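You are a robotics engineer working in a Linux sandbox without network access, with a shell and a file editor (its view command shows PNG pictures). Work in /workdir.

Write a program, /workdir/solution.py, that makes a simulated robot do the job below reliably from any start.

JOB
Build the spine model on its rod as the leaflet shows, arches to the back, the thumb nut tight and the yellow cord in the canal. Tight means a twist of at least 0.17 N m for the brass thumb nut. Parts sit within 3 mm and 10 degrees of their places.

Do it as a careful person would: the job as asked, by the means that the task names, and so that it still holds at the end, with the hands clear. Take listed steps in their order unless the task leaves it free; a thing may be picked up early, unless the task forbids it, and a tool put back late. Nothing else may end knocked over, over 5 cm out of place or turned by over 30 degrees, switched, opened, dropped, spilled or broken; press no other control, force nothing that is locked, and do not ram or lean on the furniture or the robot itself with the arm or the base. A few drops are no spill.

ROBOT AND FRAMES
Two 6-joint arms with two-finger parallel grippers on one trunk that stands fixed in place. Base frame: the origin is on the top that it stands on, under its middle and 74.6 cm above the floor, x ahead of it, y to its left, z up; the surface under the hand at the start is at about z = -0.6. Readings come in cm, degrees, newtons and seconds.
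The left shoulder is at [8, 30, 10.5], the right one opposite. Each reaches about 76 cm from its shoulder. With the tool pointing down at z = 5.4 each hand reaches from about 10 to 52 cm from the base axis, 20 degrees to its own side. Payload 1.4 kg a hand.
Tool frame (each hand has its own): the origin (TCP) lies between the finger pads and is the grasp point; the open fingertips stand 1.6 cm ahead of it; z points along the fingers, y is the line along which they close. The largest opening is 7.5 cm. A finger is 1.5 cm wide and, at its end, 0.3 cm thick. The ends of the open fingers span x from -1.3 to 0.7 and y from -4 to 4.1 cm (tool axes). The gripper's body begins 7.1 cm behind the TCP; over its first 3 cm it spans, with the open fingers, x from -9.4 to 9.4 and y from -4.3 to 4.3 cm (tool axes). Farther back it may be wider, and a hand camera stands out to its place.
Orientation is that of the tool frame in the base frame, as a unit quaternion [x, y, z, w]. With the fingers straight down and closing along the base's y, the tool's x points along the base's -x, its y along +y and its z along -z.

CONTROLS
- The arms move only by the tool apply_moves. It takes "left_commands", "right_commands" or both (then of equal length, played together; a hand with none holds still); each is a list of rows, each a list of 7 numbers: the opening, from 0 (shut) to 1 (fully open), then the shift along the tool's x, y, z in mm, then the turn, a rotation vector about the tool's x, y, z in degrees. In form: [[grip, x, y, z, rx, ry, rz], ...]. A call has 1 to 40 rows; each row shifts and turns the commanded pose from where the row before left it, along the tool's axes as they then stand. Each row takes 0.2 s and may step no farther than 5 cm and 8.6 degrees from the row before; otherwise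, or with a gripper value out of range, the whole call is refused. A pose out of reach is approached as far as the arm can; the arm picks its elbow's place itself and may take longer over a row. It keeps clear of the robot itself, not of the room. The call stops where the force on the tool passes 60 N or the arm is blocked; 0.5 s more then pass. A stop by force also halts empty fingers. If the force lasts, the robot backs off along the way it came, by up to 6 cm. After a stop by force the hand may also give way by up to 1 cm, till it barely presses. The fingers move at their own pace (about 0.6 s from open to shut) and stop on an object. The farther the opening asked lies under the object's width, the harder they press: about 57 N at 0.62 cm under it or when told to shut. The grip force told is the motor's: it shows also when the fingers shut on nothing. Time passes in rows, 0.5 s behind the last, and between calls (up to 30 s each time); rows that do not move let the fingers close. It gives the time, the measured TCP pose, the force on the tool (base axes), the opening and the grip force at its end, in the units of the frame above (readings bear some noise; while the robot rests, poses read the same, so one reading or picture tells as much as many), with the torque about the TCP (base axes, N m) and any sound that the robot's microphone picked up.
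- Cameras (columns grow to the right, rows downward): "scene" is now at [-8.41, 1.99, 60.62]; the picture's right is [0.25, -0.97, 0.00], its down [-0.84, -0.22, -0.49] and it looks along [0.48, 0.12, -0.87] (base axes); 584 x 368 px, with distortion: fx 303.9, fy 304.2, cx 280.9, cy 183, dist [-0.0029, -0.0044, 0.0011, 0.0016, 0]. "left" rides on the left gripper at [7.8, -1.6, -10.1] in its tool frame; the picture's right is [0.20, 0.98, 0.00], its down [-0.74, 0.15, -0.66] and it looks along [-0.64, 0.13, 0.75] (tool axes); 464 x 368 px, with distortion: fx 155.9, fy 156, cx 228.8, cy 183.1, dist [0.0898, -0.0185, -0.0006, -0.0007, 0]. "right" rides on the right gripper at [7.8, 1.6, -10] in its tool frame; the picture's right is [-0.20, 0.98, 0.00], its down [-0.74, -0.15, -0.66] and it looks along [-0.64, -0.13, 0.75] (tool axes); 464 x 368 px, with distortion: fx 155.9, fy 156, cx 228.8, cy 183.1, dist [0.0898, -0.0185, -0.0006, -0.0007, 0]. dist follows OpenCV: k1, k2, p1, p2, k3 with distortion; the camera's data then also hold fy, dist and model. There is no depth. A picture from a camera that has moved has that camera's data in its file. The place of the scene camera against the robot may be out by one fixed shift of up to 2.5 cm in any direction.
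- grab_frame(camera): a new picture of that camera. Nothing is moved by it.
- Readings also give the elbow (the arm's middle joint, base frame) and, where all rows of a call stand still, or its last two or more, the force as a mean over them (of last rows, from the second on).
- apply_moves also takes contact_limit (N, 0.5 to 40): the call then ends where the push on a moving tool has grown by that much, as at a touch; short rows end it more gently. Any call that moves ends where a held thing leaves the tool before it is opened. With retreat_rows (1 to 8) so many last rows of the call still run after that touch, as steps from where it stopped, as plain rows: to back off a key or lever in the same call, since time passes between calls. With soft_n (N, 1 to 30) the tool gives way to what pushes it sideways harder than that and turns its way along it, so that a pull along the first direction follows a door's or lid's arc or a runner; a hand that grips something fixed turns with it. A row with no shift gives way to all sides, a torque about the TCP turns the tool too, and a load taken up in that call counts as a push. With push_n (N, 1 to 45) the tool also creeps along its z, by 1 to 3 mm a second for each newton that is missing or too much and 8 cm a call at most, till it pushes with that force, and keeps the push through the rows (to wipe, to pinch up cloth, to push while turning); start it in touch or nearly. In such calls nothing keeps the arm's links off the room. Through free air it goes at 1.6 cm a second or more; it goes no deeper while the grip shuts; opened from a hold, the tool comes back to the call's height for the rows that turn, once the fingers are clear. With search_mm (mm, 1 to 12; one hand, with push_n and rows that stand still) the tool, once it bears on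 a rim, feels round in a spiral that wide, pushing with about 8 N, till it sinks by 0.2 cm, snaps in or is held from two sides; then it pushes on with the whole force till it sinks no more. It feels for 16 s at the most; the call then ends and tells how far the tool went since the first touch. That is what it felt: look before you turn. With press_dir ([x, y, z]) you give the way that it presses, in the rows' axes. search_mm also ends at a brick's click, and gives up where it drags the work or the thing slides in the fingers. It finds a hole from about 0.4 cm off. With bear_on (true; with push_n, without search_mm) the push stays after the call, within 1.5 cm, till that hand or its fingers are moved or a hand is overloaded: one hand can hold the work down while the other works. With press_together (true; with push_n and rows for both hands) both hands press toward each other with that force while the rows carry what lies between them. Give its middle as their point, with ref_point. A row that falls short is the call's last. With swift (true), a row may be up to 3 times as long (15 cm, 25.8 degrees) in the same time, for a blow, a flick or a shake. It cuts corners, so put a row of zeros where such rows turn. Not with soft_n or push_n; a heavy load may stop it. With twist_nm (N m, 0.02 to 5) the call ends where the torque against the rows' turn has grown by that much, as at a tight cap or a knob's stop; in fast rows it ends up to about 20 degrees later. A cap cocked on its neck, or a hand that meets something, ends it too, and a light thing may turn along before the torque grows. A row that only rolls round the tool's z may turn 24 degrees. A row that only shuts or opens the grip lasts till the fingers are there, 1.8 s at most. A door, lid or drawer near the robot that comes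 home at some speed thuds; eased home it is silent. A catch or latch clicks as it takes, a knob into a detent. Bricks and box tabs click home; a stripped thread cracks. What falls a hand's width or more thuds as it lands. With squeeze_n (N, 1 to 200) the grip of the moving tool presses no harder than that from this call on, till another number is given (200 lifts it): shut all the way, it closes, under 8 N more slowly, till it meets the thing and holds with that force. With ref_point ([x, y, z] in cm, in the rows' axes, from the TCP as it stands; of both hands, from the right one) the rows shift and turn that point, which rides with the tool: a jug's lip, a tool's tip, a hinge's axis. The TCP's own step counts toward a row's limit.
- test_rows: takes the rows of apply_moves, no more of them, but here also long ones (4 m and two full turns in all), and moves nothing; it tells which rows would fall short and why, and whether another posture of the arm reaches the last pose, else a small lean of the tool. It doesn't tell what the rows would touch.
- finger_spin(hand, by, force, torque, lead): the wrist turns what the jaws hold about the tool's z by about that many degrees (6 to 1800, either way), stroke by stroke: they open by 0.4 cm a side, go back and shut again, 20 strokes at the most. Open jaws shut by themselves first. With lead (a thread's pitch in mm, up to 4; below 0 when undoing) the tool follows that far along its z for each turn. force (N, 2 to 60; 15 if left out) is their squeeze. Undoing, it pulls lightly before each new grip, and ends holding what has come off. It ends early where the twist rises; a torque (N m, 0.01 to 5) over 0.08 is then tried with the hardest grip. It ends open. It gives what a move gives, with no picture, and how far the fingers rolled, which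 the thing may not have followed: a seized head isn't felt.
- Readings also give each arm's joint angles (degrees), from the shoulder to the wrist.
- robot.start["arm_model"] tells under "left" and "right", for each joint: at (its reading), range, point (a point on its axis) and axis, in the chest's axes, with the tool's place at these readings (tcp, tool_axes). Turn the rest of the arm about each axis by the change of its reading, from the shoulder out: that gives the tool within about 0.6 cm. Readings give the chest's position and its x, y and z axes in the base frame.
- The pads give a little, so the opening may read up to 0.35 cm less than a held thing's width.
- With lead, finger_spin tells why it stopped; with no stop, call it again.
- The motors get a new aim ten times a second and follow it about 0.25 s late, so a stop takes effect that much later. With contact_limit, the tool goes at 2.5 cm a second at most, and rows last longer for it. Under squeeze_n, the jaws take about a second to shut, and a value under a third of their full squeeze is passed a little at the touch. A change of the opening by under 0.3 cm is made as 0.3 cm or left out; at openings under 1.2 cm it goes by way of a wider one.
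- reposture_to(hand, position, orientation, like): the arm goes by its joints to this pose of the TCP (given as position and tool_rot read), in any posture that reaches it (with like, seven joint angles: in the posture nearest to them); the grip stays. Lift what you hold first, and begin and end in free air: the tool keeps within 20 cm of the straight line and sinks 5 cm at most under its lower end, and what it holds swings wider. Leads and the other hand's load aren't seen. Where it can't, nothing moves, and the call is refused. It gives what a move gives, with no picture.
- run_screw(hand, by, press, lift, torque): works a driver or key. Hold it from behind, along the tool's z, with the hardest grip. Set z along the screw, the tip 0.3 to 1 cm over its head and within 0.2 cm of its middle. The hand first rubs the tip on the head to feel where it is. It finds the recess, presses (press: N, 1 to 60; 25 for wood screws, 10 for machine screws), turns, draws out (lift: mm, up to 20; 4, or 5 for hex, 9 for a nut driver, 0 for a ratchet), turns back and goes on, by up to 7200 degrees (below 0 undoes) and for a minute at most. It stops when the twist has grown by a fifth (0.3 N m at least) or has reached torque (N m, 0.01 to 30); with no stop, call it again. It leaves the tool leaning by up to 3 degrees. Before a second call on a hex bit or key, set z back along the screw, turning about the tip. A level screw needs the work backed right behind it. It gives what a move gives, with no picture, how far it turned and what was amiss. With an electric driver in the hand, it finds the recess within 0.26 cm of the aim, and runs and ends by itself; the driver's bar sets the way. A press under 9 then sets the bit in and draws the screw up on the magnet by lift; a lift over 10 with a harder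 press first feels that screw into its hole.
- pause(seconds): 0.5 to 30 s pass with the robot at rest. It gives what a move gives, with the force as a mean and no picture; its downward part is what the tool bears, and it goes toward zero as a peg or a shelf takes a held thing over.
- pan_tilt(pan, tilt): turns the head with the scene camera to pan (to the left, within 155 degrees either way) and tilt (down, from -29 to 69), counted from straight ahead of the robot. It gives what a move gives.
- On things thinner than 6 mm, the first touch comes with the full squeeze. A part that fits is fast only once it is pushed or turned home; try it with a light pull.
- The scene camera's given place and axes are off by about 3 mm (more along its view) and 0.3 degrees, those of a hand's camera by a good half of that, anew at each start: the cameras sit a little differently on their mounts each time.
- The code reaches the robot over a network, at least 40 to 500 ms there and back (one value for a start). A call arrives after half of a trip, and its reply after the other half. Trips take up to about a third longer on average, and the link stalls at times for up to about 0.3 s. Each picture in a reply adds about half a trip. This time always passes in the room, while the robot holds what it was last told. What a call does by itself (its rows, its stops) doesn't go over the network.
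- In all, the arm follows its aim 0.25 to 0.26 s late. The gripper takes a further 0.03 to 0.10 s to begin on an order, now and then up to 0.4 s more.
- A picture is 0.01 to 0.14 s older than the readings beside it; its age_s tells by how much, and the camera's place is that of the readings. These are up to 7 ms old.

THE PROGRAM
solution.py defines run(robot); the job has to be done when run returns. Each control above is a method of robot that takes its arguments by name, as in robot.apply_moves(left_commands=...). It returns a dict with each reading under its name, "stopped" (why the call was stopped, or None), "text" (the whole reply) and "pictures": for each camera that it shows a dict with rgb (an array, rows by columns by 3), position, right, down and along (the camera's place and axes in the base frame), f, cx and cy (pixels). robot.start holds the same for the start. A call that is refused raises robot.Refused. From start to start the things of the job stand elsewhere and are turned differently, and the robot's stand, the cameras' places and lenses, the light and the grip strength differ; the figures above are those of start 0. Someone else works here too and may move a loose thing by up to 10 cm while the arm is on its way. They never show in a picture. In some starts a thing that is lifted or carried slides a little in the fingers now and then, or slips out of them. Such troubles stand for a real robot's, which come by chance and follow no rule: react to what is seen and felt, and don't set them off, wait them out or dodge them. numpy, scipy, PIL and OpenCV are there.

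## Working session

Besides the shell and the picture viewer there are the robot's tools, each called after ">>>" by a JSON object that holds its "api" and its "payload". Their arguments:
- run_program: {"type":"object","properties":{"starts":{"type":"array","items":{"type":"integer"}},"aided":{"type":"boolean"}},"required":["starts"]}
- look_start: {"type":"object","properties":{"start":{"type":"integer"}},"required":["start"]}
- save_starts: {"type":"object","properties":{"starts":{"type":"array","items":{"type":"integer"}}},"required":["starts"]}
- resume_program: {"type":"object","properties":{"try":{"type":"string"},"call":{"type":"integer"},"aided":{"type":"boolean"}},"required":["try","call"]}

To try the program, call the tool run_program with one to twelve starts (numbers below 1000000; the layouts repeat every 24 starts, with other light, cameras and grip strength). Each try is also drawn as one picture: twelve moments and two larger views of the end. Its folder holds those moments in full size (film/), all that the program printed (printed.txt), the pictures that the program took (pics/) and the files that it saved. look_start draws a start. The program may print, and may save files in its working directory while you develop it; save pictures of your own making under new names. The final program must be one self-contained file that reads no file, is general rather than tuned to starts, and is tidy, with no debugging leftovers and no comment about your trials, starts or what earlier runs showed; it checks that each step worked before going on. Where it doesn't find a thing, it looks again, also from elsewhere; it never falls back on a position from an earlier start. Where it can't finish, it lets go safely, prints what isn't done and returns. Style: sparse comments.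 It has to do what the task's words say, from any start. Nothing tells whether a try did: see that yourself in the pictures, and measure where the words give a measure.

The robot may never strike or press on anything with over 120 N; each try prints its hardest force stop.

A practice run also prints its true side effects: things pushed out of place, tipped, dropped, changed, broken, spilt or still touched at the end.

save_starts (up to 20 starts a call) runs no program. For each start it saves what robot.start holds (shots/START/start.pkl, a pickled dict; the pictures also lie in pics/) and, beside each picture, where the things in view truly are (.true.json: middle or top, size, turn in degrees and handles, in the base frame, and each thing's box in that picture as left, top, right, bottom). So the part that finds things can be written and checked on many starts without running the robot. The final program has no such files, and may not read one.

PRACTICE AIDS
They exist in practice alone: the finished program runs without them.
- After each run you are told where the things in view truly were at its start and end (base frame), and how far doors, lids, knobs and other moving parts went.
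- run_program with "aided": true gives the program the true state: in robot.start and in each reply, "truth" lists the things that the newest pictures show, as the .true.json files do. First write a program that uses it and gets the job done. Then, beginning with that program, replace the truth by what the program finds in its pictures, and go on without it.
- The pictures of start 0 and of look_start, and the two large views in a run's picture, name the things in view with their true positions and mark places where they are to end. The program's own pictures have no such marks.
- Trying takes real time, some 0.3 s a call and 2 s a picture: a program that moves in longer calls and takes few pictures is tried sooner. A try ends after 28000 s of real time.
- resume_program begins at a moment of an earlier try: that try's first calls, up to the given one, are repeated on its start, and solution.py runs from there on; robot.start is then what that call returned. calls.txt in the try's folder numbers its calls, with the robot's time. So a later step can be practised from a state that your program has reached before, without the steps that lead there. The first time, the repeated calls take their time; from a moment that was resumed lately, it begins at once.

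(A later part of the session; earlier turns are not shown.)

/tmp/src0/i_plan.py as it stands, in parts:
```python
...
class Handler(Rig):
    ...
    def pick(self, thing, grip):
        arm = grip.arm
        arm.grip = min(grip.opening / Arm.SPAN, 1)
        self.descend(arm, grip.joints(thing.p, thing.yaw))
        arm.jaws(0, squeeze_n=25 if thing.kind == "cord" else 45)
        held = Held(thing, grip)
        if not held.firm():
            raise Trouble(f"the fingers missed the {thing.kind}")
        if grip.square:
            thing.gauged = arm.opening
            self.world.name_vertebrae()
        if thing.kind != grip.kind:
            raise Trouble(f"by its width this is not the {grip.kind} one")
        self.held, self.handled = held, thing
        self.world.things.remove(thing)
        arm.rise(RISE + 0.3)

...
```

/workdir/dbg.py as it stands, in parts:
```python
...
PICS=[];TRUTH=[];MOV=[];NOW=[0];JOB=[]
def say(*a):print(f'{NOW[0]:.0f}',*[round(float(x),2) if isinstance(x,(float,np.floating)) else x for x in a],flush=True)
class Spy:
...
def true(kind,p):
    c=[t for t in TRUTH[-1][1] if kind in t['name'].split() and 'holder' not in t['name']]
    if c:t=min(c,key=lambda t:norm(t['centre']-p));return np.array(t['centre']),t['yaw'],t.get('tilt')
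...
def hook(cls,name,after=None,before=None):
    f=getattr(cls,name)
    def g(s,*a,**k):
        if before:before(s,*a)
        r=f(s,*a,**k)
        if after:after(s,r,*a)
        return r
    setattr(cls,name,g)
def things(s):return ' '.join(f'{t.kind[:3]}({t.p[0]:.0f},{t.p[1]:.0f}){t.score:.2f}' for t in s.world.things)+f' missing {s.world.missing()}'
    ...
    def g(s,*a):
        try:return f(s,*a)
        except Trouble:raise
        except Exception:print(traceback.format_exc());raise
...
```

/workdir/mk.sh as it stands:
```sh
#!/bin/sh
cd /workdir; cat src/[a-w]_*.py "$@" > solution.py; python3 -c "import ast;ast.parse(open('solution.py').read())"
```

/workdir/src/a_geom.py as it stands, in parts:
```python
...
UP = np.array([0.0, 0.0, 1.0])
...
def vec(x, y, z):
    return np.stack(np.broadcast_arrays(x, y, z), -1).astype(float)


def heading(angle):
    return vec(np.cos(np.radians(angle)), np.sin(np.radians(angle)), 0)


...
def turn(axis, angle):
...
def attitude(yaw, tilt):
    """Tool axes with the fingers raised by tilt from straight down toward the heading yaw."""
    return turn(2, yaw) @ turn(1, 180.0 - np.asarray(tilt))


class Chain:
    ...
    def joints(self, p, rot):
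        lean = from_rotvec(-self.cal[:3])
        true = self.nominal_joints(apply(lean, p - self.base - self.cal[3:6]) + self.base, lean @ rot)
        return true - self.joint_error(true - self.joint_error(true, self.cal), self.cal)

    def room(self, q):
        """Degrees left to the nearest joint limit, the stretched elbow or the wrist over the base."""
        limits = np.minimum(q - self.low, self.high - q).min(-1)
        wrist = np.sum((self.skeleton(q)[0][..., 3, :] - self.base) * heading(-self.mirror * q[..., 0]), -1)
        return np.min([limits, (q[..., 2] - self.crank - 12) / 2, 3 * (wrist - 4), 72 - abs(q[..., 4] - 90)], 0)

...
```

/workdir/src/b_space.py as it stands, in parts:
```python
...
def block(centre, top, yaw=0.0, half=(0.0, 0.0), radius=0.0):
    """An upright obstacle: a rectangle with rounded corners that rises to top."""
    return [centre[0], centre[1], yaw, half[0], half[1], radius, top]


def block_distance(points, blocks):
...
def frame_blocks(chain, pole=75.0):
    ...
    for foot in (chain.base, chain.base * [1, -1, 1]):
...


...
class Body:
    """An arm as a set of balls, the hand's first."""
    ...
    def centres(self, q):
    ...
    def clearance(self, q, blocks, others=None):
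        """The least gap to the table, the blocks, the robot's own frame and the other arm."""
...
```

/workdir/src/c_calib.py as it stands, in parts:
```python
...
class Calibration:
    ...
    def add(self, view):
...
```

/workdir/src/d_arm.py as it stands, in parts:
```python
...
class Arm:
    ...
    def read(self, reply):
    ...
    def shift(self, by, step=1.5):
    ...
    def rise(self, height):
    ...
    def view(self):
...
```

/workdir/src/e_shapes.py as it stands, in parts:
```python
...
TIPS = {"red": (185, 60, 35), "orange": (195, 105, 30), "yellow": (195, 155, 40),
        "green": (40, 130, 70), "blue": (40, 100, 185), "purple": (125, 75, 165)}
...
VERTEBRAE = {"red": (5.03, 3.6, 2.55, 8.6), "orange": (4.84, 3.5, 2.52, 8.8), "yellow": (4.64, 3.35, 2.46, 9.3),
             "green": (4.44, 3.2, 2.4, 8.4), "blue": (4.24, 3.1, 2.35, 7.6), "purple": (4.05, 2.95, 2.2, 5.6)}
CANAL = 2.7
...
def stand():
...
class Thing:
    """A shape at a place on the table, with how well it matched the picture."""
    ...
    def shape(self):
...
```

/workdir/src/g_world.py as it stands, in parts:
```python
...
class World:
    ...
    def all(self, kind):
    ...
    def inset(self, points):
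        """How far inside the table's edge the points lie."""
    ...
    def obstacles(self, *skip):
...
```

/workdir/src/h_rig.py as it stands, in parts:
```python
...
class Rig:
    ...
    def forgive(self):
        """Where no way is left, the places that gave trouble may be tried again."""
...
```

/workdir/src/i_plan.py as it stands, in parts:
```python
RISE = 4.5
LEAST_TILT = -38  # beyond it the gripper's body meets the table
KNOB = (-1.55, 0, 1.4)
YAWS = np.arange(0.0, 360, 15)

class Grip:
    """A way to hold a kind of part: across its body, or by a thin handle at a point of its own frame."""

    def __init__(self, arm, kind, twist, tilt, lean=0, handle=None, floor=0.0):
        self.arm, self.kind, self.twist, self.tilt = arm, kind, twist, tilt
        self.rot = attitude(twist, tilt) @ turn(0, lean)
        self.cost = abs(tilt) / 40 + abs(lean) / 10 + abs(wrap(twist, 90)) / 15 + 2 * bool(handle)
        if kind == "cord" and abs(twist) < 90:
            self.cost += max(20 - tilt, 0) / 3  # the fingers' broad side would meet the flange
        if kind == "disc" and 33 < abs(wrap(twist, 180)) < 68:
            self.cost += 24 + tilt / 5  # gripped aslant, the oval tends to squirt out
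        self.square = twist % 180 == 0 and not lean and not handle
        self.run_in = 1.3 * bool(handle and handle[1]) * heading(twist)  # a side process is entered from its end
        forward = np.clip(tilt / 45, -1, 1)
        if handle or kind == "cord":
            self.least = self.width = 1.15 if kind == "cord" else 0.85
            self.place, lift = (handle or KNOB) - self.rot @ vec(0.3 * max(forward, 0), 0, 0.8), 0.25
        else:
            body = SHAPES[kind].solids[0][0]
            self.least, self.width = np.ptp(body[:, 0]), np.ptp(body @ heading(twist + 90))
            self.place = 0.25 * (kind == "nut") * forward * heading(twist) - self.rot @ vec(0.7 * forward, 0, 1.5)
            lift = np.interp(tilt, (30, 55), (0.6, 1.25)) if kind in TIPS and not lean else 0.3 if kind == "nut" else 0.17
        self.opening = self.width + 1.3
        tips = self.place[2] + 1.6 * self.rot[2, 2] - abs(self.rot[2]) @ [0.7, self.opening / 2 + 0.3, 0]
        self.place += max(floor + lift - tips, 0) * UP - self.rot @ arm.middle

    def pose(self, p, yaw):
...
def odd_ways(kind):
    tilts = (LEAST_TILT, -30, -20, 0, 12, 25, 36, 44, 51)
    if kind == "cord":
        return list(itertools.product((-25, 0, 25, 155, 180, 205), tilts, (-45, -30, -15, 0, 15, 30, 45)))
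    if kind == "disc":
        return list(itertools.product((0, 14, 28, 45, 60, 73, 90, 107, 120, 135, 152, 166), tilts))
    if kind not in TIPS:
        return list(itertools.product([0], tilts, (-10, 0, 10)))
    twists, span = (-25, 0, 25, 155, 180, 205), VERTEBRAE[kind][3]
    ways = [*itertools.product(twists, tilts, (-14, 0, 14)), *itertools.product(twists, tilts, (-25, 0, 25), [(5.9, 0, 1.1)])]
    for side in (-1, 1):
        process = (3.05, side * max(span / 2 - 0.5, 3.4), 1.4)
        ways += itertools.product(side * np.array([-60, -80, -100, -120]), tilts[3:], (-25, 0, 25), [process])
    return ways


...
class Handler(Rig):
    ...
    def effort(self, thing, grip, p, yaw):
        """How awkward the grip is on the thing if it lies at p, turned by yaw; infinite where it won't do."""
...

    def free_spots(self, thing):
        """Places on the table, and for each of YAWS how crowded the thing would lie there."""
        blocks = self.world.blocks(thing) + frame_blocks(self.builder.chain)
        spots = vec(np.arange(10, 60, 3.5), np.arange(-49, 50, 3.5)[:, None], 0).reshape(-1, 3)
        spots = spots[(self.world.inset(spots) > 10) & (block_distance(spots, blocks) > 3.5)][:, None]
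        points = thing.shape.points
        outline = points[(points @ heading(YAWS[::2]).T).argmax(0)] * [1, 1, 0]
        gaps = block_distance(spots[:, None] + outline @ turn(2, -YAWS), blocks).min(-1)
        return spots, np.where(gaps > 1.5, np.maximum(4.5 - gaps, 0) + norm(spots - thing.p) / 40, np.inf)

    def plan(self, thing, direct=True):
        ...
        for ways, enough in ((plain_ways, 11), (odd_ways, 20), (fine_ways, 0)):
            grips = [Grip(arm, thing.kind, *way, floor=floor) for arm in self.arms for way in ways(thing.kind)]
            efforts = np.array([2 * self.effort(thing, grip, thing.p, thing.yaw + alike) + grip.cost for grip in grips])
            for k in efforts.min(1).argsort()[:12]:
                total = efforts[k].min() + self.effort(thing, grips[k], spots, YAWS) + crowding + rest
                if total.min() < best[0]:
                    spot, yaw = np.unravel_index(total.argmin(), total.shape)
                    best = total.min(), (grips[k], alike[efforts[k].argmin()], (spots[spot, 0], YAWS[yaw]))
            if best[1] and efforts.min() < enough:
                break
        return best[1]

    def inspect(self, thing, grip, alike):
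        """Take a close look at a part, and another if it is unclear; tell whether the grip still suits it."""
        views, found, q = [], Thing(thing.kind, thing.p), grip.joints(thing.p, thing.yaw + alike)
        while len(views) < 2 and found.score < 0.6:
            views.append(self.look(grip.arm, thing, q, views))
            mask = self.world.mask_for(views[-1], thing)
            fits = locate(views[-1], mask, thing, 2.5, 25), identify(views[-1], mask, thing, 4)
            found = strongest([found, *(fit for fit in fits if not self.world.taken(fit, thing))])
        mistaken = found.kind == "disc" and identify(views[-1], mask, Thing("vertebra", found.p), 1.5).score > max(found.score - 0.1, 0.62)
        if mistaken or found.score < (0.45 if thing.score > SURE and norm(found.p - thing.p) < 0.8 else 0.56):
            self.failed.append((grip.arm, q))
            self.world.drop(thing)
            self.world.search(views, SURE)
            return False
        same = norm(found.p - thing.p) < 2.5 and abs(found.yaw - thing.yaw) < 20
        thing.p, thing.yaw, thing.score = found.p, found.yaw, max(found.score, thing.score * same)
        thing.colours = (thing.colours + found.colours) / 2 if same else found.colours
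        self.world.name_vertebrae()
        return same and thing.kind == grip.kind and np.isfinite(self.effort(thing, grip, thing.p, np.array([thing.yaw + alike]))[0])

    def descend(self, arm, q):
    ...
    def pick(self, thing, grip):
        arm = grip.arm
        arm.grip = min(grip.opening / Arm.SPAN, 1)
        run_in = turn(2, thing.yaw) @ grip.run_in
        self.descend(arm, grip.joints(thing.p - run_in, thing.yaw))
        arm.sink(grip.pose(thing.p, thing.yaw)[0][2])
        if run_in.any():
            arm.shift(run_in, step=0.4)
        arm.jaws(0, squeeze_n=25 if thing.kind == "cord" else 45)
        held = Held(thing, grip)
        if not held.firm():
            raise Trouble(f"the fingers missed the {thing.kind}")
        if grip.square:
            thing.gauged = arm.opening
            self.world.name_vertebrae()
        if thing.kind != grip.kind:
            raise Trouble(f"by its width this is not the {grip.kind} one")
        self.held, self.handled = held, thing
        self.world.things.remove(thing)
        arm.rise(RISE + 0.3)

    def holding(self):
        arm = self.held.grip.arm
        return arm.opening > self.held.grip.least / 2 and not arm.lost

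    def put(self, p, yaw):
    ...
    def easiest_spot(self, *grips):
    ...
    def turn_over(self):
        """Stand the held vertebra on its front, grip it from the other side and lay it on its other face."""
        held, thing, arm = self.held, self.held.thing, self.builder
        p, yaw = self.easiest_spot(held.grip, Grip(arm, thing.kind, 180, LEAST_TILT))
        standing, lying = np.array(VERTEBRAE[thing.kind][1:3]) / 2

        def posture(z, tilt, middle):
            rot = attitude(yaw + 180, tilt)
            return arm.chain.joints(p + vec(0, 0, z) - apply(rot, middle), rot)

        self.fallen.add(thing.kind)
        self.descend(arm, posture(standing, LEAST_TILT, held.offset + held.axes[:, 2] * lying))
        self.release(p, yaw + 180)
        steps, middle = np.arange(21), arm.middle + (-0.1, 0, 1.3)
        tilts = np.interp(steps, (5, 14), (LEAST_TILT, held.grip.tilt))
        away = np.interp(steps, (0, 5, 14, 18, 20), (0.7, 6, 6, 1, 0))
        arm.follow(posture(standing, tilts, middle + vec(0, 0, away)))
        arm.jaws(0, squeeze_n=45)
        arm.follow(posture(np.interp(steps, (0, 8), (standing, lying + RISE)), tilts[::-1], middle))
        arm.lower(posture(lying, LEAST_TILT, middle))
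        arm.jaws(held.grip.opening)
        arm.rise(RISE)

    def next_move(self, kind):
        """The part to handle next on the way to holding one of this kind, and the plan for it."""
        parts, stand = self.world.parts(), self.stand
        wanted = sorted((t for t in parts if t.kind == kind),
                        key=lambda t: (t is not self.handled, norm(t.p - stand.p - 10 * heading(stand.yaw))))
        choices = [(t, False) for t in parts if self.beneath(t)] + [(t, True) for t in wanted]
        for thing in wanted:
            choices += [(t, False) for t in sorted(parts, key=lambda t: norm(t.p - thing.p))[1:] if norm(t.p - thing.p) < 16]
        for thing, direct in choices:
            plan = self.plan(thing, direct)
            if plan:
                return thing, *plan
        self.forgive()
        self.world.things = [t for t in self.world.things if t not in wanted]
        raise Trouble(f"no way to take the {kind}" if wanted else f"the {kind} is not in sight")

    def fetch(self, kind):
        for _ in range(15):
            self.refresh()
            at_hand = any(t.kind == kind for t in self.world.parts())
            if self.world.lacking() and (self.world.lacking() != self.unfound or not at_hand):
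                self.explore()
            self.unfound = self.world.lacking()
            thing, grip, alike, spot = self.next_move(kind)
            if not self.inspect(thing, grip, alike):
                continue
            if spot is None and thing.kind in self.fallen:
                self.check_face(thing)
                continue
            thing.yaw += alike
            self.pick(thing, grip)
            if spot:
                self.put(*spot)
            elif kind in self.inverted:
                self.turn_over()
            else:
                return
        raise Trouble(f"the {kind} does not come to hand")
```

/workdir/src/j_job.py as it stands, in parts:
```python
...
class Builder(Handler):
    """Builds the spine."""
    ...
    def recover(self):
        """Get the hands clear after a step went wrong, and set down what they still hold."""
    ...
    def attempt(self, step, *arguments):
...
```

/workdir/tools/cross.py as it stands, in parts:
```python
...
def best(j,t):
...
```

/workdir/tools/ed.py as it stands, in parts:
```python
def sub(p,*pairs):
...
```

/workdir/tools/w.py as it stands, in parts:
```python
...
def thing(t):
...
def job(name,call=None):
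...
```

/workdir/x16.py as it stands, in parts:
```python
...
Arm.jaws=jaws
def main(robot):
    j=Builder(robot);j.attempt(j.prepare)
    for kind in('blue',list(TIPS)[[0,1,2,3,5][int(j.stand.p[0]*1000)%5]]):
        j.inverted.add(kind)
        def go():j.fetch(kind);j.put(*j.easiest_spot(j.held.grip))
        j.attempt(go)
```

View /workdir/v/a.png

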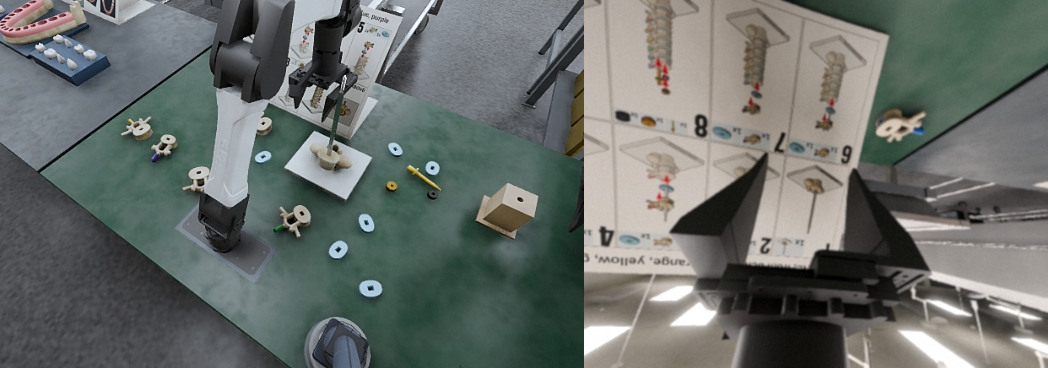

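```bash
cd /workdir; for s in 292 302 291 268 244; do grep -A4 'X turning' runs/062_start$s/printed.txt | cut -c1-420 | head -9; done; sed -n 1,110p src/a_geom.py | grep -n -A14 'def joints'
```

```text
304 X turning 116
312 X jaws 37 5.53 [22.75 -7.76  2.32] [0.5, 0.4, 0.9] (array([24.3, -7. ,  4.3]), -61.0, 90)
315   !! 122 None ['left hand out of reach, approached as far as the arm can: row 6 (row 6: joint 4 at its end (1 is at the shoulder); short by 1.2 cm and 0.0 degrees)']
Trouble: the left arm stopped: fell short
324   track blue [24. -7.] [24.22 -6.24] 0.09
219 X turning 87
232 X jaws 32 5.54 [ 20.73 -47.22   2.68] [-1.0, 1.1, 1.7] (array([ 21. , -46.7,   3.7]), -1.0, 90)
235   !! 93 None ['right hand out of reach, approached as far as the arm can: row 5 (row 5: joint 4 at its end (1 is at the shoulder); short by 0.7 cm and 0.0 degrees)']
Trouble: the right arm stopped: fell short
245   track blue [ 20.5 -45.5] [ 20.89 -45.68] 0.47
--
1904 X turning 477
1907   !! 478 stopped in row 5 (right hand): the held thing left the tool; the commanded pose is now the measured one ['stopped in row 5 (right hand): the held thing left the tool; the commanded pose is now the measured one']
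Trouble: the right arm stopped: stopped in row 5 (right hand): the held thing left the tool; the commanded pose is now the measured one
186 X turning 74
195 X jaws 27 5.54 [41.2  50.41  2.38] [0.7, -0.2, 0.2] (array([42.4, 49.2,  3.6]), -166.0, 90)
196   !! 80 None ['left hand out of reach, approached as far as the arm can: row 4 (row 4: joint 4 at its end (1 is at the shoulder); short by 0.9 cm and 0.0 degrees)']
Trouble: the left arm stopped: fell short
217  look 30 blue False [41.5 49. ] [0. 0.] 465.0 0.83 (array([42.3, 49.7,  3.6]), -171.0, 90)
--
1538 X turning 444
1546 X jaws 165 5.74 [41.21 50.27  2.82] [-1.9, -3.1, 1.8] (array([42.4, 49.1,  3.6]), -165.0, 90)
1547   !! 450 None ['left hand out of reach, approached as far as the arm can: row 4 (row 4: joint 4 at its end (1 is at the shoulder); short by 0.9 cm and 0.0 degrees)']
316 X turning 110
325 X jaws 38 5.54 [24.22 46.9   2.42] [0.0, 1.9, 1.3] (array([24.2, 45.5,  4.3]), 165.0, 90)
327   !! 116 None ['left hand out of reach, approached as far as the arm can: row 2 (row 2: joint 4 at its end (1 is at the shoulder); short by 0.4 cm and 0.0 degrees)']
Trouble: the left arm stopped: fell short
337   track blue [24.  45.5] [24.91 45.44] 0.48
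--
2437 X turning 617
2445 X jaws 234 6.32 [30.59 50.32  2.7 ] [-0.3, -0.8, 2.1] (array([31.3, 49.1,  4.4]), -165.0, 90)
2447   !! 623 None ['left hand out of reach, approached as far as the arm can: row 4 (row 4: joint 4 at its end (1 is at the shoulder); short by 0.7 cm and 0.0 degrees)']
654 X turning 222
662 X jaws 81 5.72 [24.26 46.82  2.44] [-1.0, -1.6, 0.9] (array([24.5, 45.6,  4.3]), 165.0, 90)
663   !! 228 None ['left hand out of reach, approached as far as the arm can: row 2 (row 2: joint 4 at its end (1 is at the shoulder); short by 0.6 cm and 0.0 degrees)']
Trouble: the left arm stopped: fell short
672   track green [24.  45.5] [25.1  45.56] 0.44
```

```bash
cd /workdir && grep -n -A16 'def joints\|def raised\|def room' src/a_geom.py | cut -c1-170 | sed -n 1,50p; cat > /tmp/t.py <<'E'
exec(open('/workdir/tools/w.py').read())
j=job('061_start268');a=j.arms[0]
for r in range(14,44,3):
    s=''
    for z,away,tilt in((1.6,0,-38),(1.6,3,-38),(1.6,6,-38),(6,0,-38),(1.6,6,-25),(1.6,0,52),(1.6,6,52)):
        rot=attitude(0,tilt);q=a.chain.joints(a.chain.base*[1,1,0]+vec(r,0,z)-rot@vec(0,0,1.3+away),rot)
        s+=f' {a.chain.room(q):5.0f}/{Body(a.chain,6).clearance(q,[block((99,99),1)]):4.1f}'
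    print(r,s)
E
python3 /tmp/t.py
```

```text
141:    def joints(self, p, rot):
142-        lean = from_rotvec(-self.cal[:3])
143-        true = self.nominal_joints(apply(lean, p - self.base - self.cal[3:6]) + self.base, lean @ rot)
144-        return true - self.joint_error(true - self.joint_error(true, self.cal), self.cal)
145-
146:    def room(self, q):
147-        """Degrees left to the nearest joint limit, the stretched elbow or the wrist over the base."""
148-        limits = np.minimum(q - self.low, self.high - q).min(-1)
149-        wrist = np.sum((self.skeleton(q)[0][..., 3, :] - self.base) * heading(-self.mirror * q[..., 0]), -1)
150-        return np.min([limits, (q[..., 2] - self.crank - 12) / 2, 3 * (wrist - 4), 72 - abs(q[..., 4] - 90)], 0)
151-
152:    def raised(self, q, heights):
153-        """Postures straight above q or, at the edge of the reach, lifted by the shoulder alone."""
154-        p, rot = self.pose(q)
155-        if self.room(self.joints(p + 5 * UP, rot)) > 2:
156-            return self.joints(p + np.outer(heights, UP), rot)
157-        return q - np.outer(np.degrees(heights) / norm(p - self.base), np.eye(6)[1])
158-
159-
160-class Camera:
161-    """A pinhole camera with lens distortion at a pose."""
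162-
163-    def __init__(self, picture):
164-        self.rgb = picture["rgb"]
165-        self.matrix = np.array([[picture["f"], 0, picture["cx"]],
166-                                [0, picture.get("fy", picture["f"]), picture["cy"]], [0, 0, 1.0]])
167-        self.dist = np.array(picture.get("dist", np.zeros(5)), float)
168-        self.p = np.array(picture["position"], float)
14     12/ 1.5     5/ 3.7    -2/-9.0     2/ 2.6     6/ 3.4    -8/-9.0   -49/-9.0
17      9/ 1.5     2/ 3.9    -5/-9.0    -0/-9.0     4/ 4.9     4/-6.0    -8/-9.0
20      5/ 1.5    -2/-9.0    -9/-9.0    -4/-9.0     2/ 4.9     4/-3.4     1/-7.0
23      0/-9.0    -7/-9.0   -15/-9.0    -8/-9.0    -2/-9.0     6/-0.5    10/-5.0
26     -5/-9.0   -13/-9.0   -22/-9.0   -13/-9.0    -6/-9.0     9/ 0.5    13/-2.2
29    -11/-9.0   -21/-9.0   -40/-9.0   -19/-9.0   -12/-9.0    13/ 0.7    15/ 0.8
32    -21/-9.0   -38/-9.0   -40/-9.0   -31/-9.0   -22/-9.0    18/ 0.7    18/ 3.7
35    -35/-9.0   -37/-9.0   -39/-9.0   -39/-9.0   -32/-9.0    24/ 0.7    22/ 4.4
38    -34/-9.0   -36/-9.0   -38/-9.0   -39/-9.0   -31/-9.0    30/ 0.7    27/ 4.4
41    -34/-9.0   -36/-9.0   -38/-9.0   -38/-9.0   -30/-9.0    37/ 0.7    32/ 4.4
```

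```bash
cd /workdir && cat tools/ed.py | head -20; cat > /tmp/e.py <<'E'
import sys;sys.path.insert(0,'/workdir/tools')
from ed import *
sub('/workdir/src/i_plan.py',
'KNOB = (-1.55, 0, 1.4)\n','KNOB, SPINE, HOOK = (-1.55, 0, 1.4), (5.9, 0, 1.1), (CANAL - 0.2, 0, 1.1)\n',
'handle=None, floor=0.0):','handle=None, floor=0.0, back=0.0):',
'''        self.square = twist % 180 == 0 and not lean and not handle
        self.run_in = 1.3 * bool(handle and handle[1]) * heading(twist)  # a side process is entered from its end
''','''        self.square, self.tows = twist % 180 == 0 and not lean and not handle, handle is HOOK
''',
'* UP - self.rot @ arm.middle\n','* UP - self.rot @ (arm.middle + (0, 0, back))\n',
'''    twists, span = (-25, 0, 25, 155, 180, 205), VERTEBRAE[kind][3]
    ways = [*itertools.product(twists, tilts, (-14, 0, 14)), *itertools.product(twists, tilts, (-25, 0, 25), [(5.9, 0, 1.1)])]
    for side in (-1, 1):
        process = (3.05, side * max(span / 2 - 0.5, 3.4), 1.4)
        ways += itertools.product(side * np.array([-60, -80, -100, -120]), tilts[3:], (-25, 0, 25), [process])
    return ways
''','''    twists = (-25, 0, 25, 155, 180, 205)
    return [*itertools.product(twists, tilts, (-14, 0, 14)), *itertools.product(twists, tilts, (-25, 0, 25), [SPINE])]
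''',
'''    def free_spots(self, thing):
        """Places on the table, and for each of YAWS how crowded the thing would lie there."""
        blocks = self.world.blocks(thing) + frame_blocks(self.builder.chain)
        spots = vec(np.arange(10, 60, 3.5), np.arange(-49, 50, 3.5)[:, None], 0).reshape(-1, 3)
        spots = spots[(self.world.inset(spots) > 10) & (block_distance(spots, blocks) > 3.5)][:, None]
        points = thing.shape.points
        outline = points[(points @ heading(YAWS[::2]).T).argmax(0)] * [1, 1, 0]
        gaps = block_distance(spots[:, None] + outline @ turn(2, -YAWS), blocks).min(-1)
''','''    def leeway(self, thing, spots, yaw):
        """The gap to its neighbours if the thing lay at these spots."""
        points, blocks = thing.shape.points, self.world.blocks(thing) + frame_blocks(self.builder.chain)
        outline = points[(points @ heading(YAWS[::2]).T).argmax(0)] * [1, 1, 0]
        return np.minimum(block_distance(spots[..., None, :] + outline @ turn(2, -yaw), blocks).min(-1), block_distance(spots, blocks) - 2)

    def free_spots(self, thing):
        """Places on the table, and for each of YAWS how crowded the thing would lie there."""
        spots = vec(np.arange(10, 60, 3.5), np.arange(-49, 50, 3.5)[:, None], 0).reshape(-1, 3)
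        spots = spots[self.world.inset(spots) > 10][:, None]
        gaps = self.leeway(thing, spots, YAWS)
        spots, gaps = spots[gaps.max(1) > 1.5], gaps[gaps.max(1) > 1.5]
''',
'''    def inspect(self''','''    def plan_tow(self, thing):
        """A plan to draw a vertebra that cannot be gripped to a better place, with shut fingertips in its canal."""
        ways = thing.p + np.arange(0, 13, 3)[:, None, None] * heading(YAWS)
        leeway = np.minimum(self.leeway(thing, ways[1:], thing.yaw), self.world.inset(ways[1:]) - 2)
        grips = [Grip(arm, thing.kind, twist, tilt, handle=HOOK, back=0.7) for arm in self.arms for twist in YAWS for tilt in (30, 44, 55)]
        efforts = np.array([self.effort(thing, grip, ways, thing.yaw).sum(0) + grip.tilt / 8 for grip in grips])
        efforts += np.where(leeway > 0.5, np.maximum(3 - leeway, 0), np.inf).sum(0)
        k, way = np.unravel_index(efforts.argmin(), efforts.shape)
        return (grips[k], 0, ways[-1, way]) if np.isfinite(efforts.min()) else None

    def inspect(self''',
'''        run_in = turn(2, thing.yaw) @ grip.run_in
        self.descend(arm, grip.joints(thing.p - run_in, thing.yaw))
''','''        self.descend(arm, grip.joints(thing.p, thing.yaw))
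''',
'''        if run_in.any():
            arm.shift(run_in, step=0.4)
''','',
'''    def holding(self''','''    def tow(self, thing, grip, goal):
        grip.arm.grip = 0.0
        self.descend(grip.arm, grip.joints(thing.p, thing.yaw))
        grip.arm.shift(goal - thing.p, step=0.7)
        thing.p = goal
        grip.arm.rise(RISE + 1)

    def holding(self''',
'''        p, yaw = self.easiest_spot(held.grip, Grip(arm, thing.kind, 180, LEAST_TILT))
''','''        p, yaw = self.easiest_spot(*(Grip(arm, thing.kind, 180, tilt, back=back) for tilt in (LEAST_TILT, held.grip.tilt) for back in (0, 7)))
''',
'''                return thing, *plan
        self.forgive()
''','''                return thing, *plan
        plan = wanted and kind in TIPS and self.plan_tow(wanted[0])
        if plan:
            return wanted[0], *plan
        self.forgive()
''',
'''            if spot is None and thing.kind in self.fallen:
''','''            if grip.tows:
                self.tow(thing, grip, spot)
                continue
            if spot is None and thing.kind in self.fallen:
''')
E
python3 /tmp/e.py; cat > /tmp/t.py <<'E'
exec(open('/workdir/tools/w.py').read())
for r in('061_start268','061_start292','060_start244','058_start220'):
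    j=job(r);t=j.world.all('blue')
    if t:t=t[0]
    else:t=Thing('blue',[57.1,69.26,0],86.);j.world.things.append(t)
    t0=time.time();print(r,t.p,t.yaw,j.plan(t),time.time()-t0);t0=time.time();g,_,goal=j.plan_tow(t);print(' ',g.twist,g.tilt,goal,j.effort(t,g,t.p,np.array([t.yaw])),g.arm.chain.room(g.joints(t.p,t.yaw)),time.time()-t0,j.world.inset(t.p))
    t.p=goal
    for dy in(-40,0,40,80):
        t.yaw=86+dy;p=j.plan(t);print('   ',dy,p and (p[0].twist,p[0].tilt,p[0].width,p[0].cost))
E
python3 /tmp/t.py
```

```text
def sub(p,*pairs):
    s=open(p).read()
    for a,b in zip(pairs[::2],pairs[1::2]):
        assert s.count(a)==1,(p,a,s.count(a));s=s.replace(a,b)
    open(p,'w').write(s)
def cut(p,a,b,new):
    s=open(p).read();i=s.index(a);j=s.index(b,i) if b else len(s);open(p,'w').write(s[:i]+new+s[j:])
061_start268 [56.38 69.12  0.  ] 83.98937611877918 (<__main__.Grip object at 0x7f0793161de0>, np.float64(0.0), (array([27.5, 49. ,  0. ]), np.float64(60.0))) 3.6757006645202637Traceback (most recent call last):
  File "/tmp/t.py", line 6, in <module>
    t0=time.time();print(r,t.p,t.yaw,j.plan(t),time.time()-t0);t0=time.time();g,_,goal=j.plan_tow(t);print(' ',g.twist,g.tilt,goal,j.effort(t,g,t.p,np.array([t.yaw])),g.arm.chain.room(g.joints(t.p,t.yaw)),time.time()-t0,j.world.inset(t.p))
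                                                                              ^^^^^^^^
TypeError: cannot unpack non-iterable NoneType object
```

```bash
cd /workdir && cat > /tmp/t.py <<'E'
exec(open('/workdir/tools/w.py').read())
for r in('061_start268','061_start292','060_start244','058_start220'):
    j=job(r);t=j.world.all('blue')
    if t:t=t[0]
    else:t=Thing('blue',[57.1,69.26,0],86.);j.world.things.append(t)
    p=j.plan(t);print(r,t.p,t.yaw,p and (p[0].twist,p[0].tilt,p[0].width,p[0].cost,p[0].rot[:,1],j.effort(t,p[0],t.p,np.array([t.yaw]))),j.world.inset(t.p))
    ways = t.p + np.arange(0, 13, 3)[:, None, None] * heading(YAWS)
    print(j.leeway(t,ways,t.yaw)[:,10:15].T, j.world.inset(ways)[:,12])
    for tw in(270,285,300,315):
        print(tw,*[j.effort(t,Grip(j.arms[0],'blue',tw,ti,handle=HOOK,back=.7),ways,t.yaw)[:,12].round() for ti in(30,44,55)])
E
python3 /tmp/t.py
```

```text
061_start268 [56.38 69.12  0.  ] 83.98937611877918 (-21, 48, 0.85, 7.1, array([ 0.62,  0.73, -0.28]), array([11.2])) 12.664015960109431
[[ 5.31  6.84  8.36  9.88 11.41]
 [ 5.31  6.11  6.92  7.72  8.66]
 [ 5.31  5.34  5.37  5.39  5.72]
 [ 5.31  4.56  3.81  3.06  2.65]
 [ 5.31  3.84  2.36  0.88 -0.48]] [12.66 12.56 12.45 12.35 12.25]
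270 [inf inf inf inf inf] [inf inf inf  5.  3.] [inf inf inf inf inf]
285 [inf inf inf inf  4.] [inf inf  4.  3.  3.] [inf inf inf inf inf]
300 [inf inf inf inf  2.] [inf  5.  4.  3.  2.] [inf inf inf inf inf]
315 [inf inf inf  5.  2.] [inf  5.  4.  3.  2.] [inf inf inf inf inf]
061_start292 [56.44 69.42  0.  ] 83.8698802549392 (-21, 51, 0.85, 7.175, array([ 0.63,  0.73, -0.27]), array([10.57])) 11.371242505382924
[[ 5.27  6.83  8.39  9.95 11.51]
 [ 5.27  6.11  6.96  7.8   8.73]
 [ 5.27  5.34  5.41  5.48  5.77]
 [ 5.27  4.56  3.85  3.14  2.69]
 [ 5.27  3.83  2.39  0.95 -0.44]] [11.37 11.27 11.16 11.06 10.95]
270 [inf inf inf inf inf] [inf inf inf  6.  3.] [inf inf inf inf inf]
285 [inf inf inf inf  5.] [inf inf  4.  3.  3.] [inf inf inf inf inf]
300 [inf inf inf inf  2.] [inf  5.  4.  3.  2.] [inf inf inf inf inf]
315 [inf inf inf  5.  2.] [inf  5.  4.  3.  2.] [inf inf inf inf inf]
060_start244 [57.1  69.26  0.  ] 86.0 (-25, 51, 0.85, 7.441666666666666, array([ 0.68,  0.68, -0.27]), array([11.53])) 12.136246815732306
[[ 5.15  6.7   8.26  9.82 11.38]
 [ 5.15  5.99  6.83  7.67  8.53]
 [ 5.15  5.21  5.28  5.35  5.5 ]
 [ 5.15  4.43  3.72  3.01  2.37]
 [ 5.15  3.7   2.26  0.82 -0.62]] [12.14 12.08 12.03 11.98 11.93]
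270 [inf inf inf inf inf] [inf inf inf  5.  3.] [inf inf inf inf inf]
285 [inf inf inf inf  5.] [inf inf  4.  3.  3.] [inf inf inf inf inf]
300 [inf inf inf inf  3.] [inf  6.  4.  3.  2.] [inf inf inf inf inf]
315 [inf inf inf inf  2.] [inf  5.  4.  3.  2.] [inf inf inf inf inf]
058_start220 [57.1  69.26  0.  ] 86.0 (-25, 51, 0.85, 7.441666666666666, array([ 0.68,  0.68, -0.27]), array([11.32])) 12.553470197782694
[[ 4.99  6.55  8.1   9.66 11.22]
 [ 4.99  5.83  6.67  7.51  8.39]
 [ 4.99  5.05  5.12  5.19  5.39]
 [ 4.99  4.28  3.56  2.85  2.27]
 [ 4.99  3.55  2.1   0.66 -0.78]] [12.55 12.45 12.34 12.24 12.13]
270 [inf inf inf inf inf] [inf inf inf  5.  3.] [inf inf inf inf inf]
285 [inf inf inf inf  4.] [inf inf  4.  3.  3.] [inf inf inf inf inf]
300 [inf inf inf inf  3.] [inf  6.  4.  3.  2.] [inf inf inf inf inf]
315 [inf inf inf inf  2.] [inf  5.  4.  3.  2.] [inf inf inf inf inf]
```

```bash
cd /workdir && cat > /tmp/t.py <<'E'
exec(open('/workdir/tools/w.py').read())
j=job('061_start268');t=j.world.all('blue')[0];t.p=vec(57.4,69.6,0);t.yaw=86.;a=j.arms[0];ob=j.world.obstacles(t)
for twist in(285,300,315):
    s=''
    for tilt in(36,40,44,47,50,53,56):
        g=Grip(a,'blue',twist,tilt,handle=HOOK,back=.7);q=g.joints(t.p,t.yaw);r=a.chain.room(q)
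        B=Body(a.chain,g.opening);c=B.centres(q);f=block_distance(c,ob)-B.radii;f[len(B.tool):]-=B.ARM_MARGINS
        s+=f'  {r:3.0f} {f.min():4.1f}#{f.argmin()-len(B.tool):3d} {(c[:,2]-B.radii)[6:].min():4.1f}'
    print(twist,s)
E
python3 /tmp/t.py
```

```text
285    -6  1.2#-15  2.7   -6  2.1#-15  2.7   -6  2.9#-15  2.1   -6  3.6#-15  1.6   -6  4.3#-15  1.1    5  4.2#-15  0.3   10  4.2#-15 -0.5
300    -6  1.1#-15  3.0   -6  1.9#-15  3.0   -6  1.7# -1  2.4    1  1.5# -1  1.9    8  1.2# -1  1.1   13  1.0# -1  0.3   16  1.0# -1 -0.5
315    -6  0.8#-15  3.1   -6 -0.0# -1  3.1   -6 -1.3# -1  2.5    4 -1.6# -1  1.9   10 -1.6# -1  1.1   14 -1.7# -1  0.3   18 -1.8# -1 -0.5
```

```bash
cd /workdir && cat > /tmp/e.py <<'E'
import sys;sys.path.insert(0,'/workdir/tools')
from ed import *
sub('/workdir/src/i_plan.py',
'''        plan = wanted and kind in TIPS and self.plan_tow(wanted[0])
        if plan:
            return wanted[0], *plan
''','',
'''            if best[1] and efforts.min() < enough:
                break
        return best[1]
''','''            if best[1] and efforts.min() < enough:
                return best[1]
        return thing.kind in TIPS and self.plan_tow(thing) or best[1]
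''',
'''        grips = [Grip(arm, thing.kind, twist, tilt, handle=HOOK, back=0.7) for arm in self.arms for twist in YAWS for tilt in (30, 44, 55)]
''','''        grips = [Grip(arm, thing.kind, twist, tilt, handle=HOOK, back=0.7)
                 for arm, twist, tilt in itertools.product(self.arms, YAWS, (25, 40, 48, 51, 53))]
''',
'a vertebra that cannot be gripped to','a vertebra that is hard to grip to')
E
python3 /tmp/e.py; cat mock.sh; cat tools/mock.py
```

```text
export OMP_NUM_THREADS=1 OPENBLAS_NUM_THREADS=1
python3 tools/mock.py 0 1 2 3 4 5 6 7 8 9 10 11 > /tmp/m1.txt 2>&1 &  python3 tools/mock.py 12 13 14 15 16 17 18 19 20 21 22 23 > /tmp/m2.txt 2>&1; wait
cat /tmp/m1.txt /tmp/m2.txt | python3 -c "
import sys,re
for l in sys.stdin:
    w=l.split();print(w[0]+w[1],*re.findall(r'<<.*?>>|\w+-?\d+\*\d+|rod[0-4]',l),end='; ') if w[0].isdigit() else print(l,end='')"
import sys;sys.path.insert(0,'tools')
import w;from w import *
class Mock:
    class Refused(Exception):pass
    def __init__(s,st):
        s.start=st;s.ch={k:Chain(st,k) for k in('left','right')};s.d=dict(st);s.d['text']='';s.q={k:np.array(st[k+'_joint angles'],float)[JOINTS] for k in s.ch};s.P={k:s.ch[k].nominal(s.q[k]) for k in s.ch};s.calls=0;s.width=0;s.tw=0
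    def out(s,k):
        a=s.ch[k].nominal_joints(*s.P[k]);q=s.q[k]=np.clip(s.q[k],a-Arm.FRICTION,a+Arm.FRICTION);s.d[k+'_joint angles']=np.insert(q,2,0);s.d[k+'_position']=s.ch[k].nominal(q)[0];return dict(s.d)
    def apply_moves(s,**kw):
        for k in s.ch:
            for r in kw.get(k+'_commands',[]):
                assert norm(r[1:4])<50 and norm(r[4:])<8.6 and 0<=r[0]<=1,r
                p,R=s.P[k];s.P[k]=p+R@r[1:4]/10,R@from_rotvec(r[4:]);s.d[k+'_opening']=r[0]*7.5 or s.width;s.d['clock']+=.2;s.out(k)
        s.d['clock']+=.8;s.calls+=1;s.tw+='twist_nm' in kw;return dict(s.d,stopped='the torque grew' if 'twist_nm' in kw and s.tw>=10 else None)
    def reposture_to(s,hand,position,orientation):s.P[hand]=np.array(position),Rotation.from_quat(orientation).as_matrix();s.d['clock']+=.8;s.calls+=1;return s.out(hand)
    def pause(s,seconds):return dict(s.d)
    def pan_tilt(s,pan,tilt):return dict(s.d)
    def grab_frame(s,camera):return s.start
def same(view,mask,t,*a):return Thing(t.kind,t.p,t.yaw,.9*(t.kind!='vertebra'),t.shape.colours)
w.locate=w.identify=same;w.rod_place=lambda v,p,*a:(LOG.append(f'rod{len(v)}'),p)[1];World.search=World.review=World.name_vertebrae=lambda *a:[]
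LOG=[]
class B(Builder):
    def survey(s):
        for a in s.arms:s.fold(a)
        W=s.world=World.__new__(World);W.middle,W.yaw,T=s.layout;W.things=[same(0,0,Thing(*t)) for t in T];W.refuted=[];W.knocks=[]
        for k in W.missing():
            if k not in FIXTURES:
                k=next(c for c in TIPS if not W.all(c)) if k=='vertebra' else k;s.builder=s.arms[0];t=same(0,0,Thing(k,vec(20,-10,0)));sp,c=s.free_spots(t);t.p=sp[c[:,0].argmin(),0];W.things.append(t)
        return []
    def calibrate(s,*a):return 0
    def explore(s):pass
    def snug(s,*a):super().snug(*a);return [.4]
    def gauge(s,*a):return 2.4
    def pick(s,t,g):s.robot.width=g.width;LOG.append(f'{t.kind[:2]}{g.arm.side[0].upper()}{g.tilt}'+('*%.0f'%g.cost)*int(g.cost>abs(g.tilt)/40+.1) if (g.twist,g.tilt) not in((0,50),(0,55)) or g.arm is not s.builder else '.');super().pick(t,g)
    def recover(s):raise RuntimeError
def one(n,layout=None):
    m=Mock(ld(f'shots/{n%24}/start.pkl'));job=B(m);job.layout=layout or ld('v/layouts.pkl')[n];LOG.clear();t0=time.time()
    try:
        job.prepare()
        for i,k in enumerate(ORDER,1):
            try:job.mount(k,i)
            except Trouble as e:
                LOG.append(f'<<{k}: {e}>>');job.held=None;job.world.things=[t for t in job.world.things if t.kind!=k or k=='disc'];job.world.things.append(Thing(k,job.stand.p+job.top*UP,job.stand.yaw))
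        m.width=2.3;job.tighten();job.lay_cord();job.park(job.builder)
    except Trouble as e:LOG.append(f'<<{e}>>')
    print(n,job.builder.side[0],round(m.d['clock']),m.calls,round(time.time()-t0),' '.join(LOG).replace(' .','.'),flush=True);return job
if __name__=='__main__':
    for n in map(int,sys.argv[1:]):one(n)
```

```bash
cd /workdir && sed -i "s/^    def recover(s):raise RuntimeError/    def tow(s,t,g,goal):LOG.append(f'<<tow {t.kind} {g.twist} {g.tilt} {t.p[:2].round()} {goal[:2].round()}>>');super().tow(t,g,goal)\n&/" tools/mock.py && time ./mock.sh | sed "s/<<the cord's yellow knob does not show above the canal>>//g"
```

```text
0l ; 1r ; 2r coR-20*2 ; 3l diR51*2 ; 4l <<tow blue 300.0 48 [57. 69.] [46. 66.]>> ; 5l puL0*2 ; 6l diL36*1 ; 7r diR48*2 coR36*2 ; 8l diR0*1 blL12*2 ; 9l ; 10l diL-38*3 ; 11r ; 12l rod4 diL-30*3 rod4 coR44*4 ; 13l diR44*2 ; 14r diR-20*1 nuR48*2 ; 15r ; 16l diL25*2 ; 17l ; 18r ; 19l diR0*2 ; 20r puL0*2 ; 21l ; 22l grL-20*2 diL51*2 ; 23l diR44*2 ; 
real	4m9.757s
user	7m36.181s
sys	0m21.781s
```

```bash
cd /workdir && python3 - <<'E'
s=open('x16.py').read()
s=s[:s.index('def main')]+'''
def _tw(s,r,t,g,goal):
    g.arm.view();say('X towed',t.kind,g.twist,g.tilt,'from',s._tp[:2],'goal',goal[:2],t.yaw,true(t.kind,t.p),len(PICS)-1)
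hook(Handler,'tow',_tw,lambda s,t,g,goal:setattr(s,'_tp',t.p))
def main(robot):
    j=Builder(robot);j.attempt(j.prepare)
    def twice(f):
        for _ in range(2):
            try:return f()
            except Exception as e:
                print('Trouble',e if isinstance(e,Trouble) else traceback.format_exc())
                try:j.recover()
                except Exception as e:print('Trouble in recover',e)
    def go(kind):j.fetch(kind);j.put(*j.easiest_spot(j.held.grip));say('X fetched',kind)
    def drag(kind):
        t=j.world.all(kind)[0];p=j.plan_tow(t)
        if not p:return say('X no tow',kind)
        if j.inspect(t,p[0],0):j.tow(t,p[0],p[2])
    k=int(j.stand.p[0]*1000);N=[n for n in TIPS if n!='blue']
    if j.world.all('blue') and j.world.all('blue')[0].p[1]>65:twice(lambda:go('blue'))
    twice(lambda:drag(N[(k+1)%5]))
    j.inverted.add(N[k%5]);twice(lambda:go(N[k%5]))
'''
open('x17.py','w').write(s)
E
./mk.sh dbg.py x17.py
```

```text
(no output)
```

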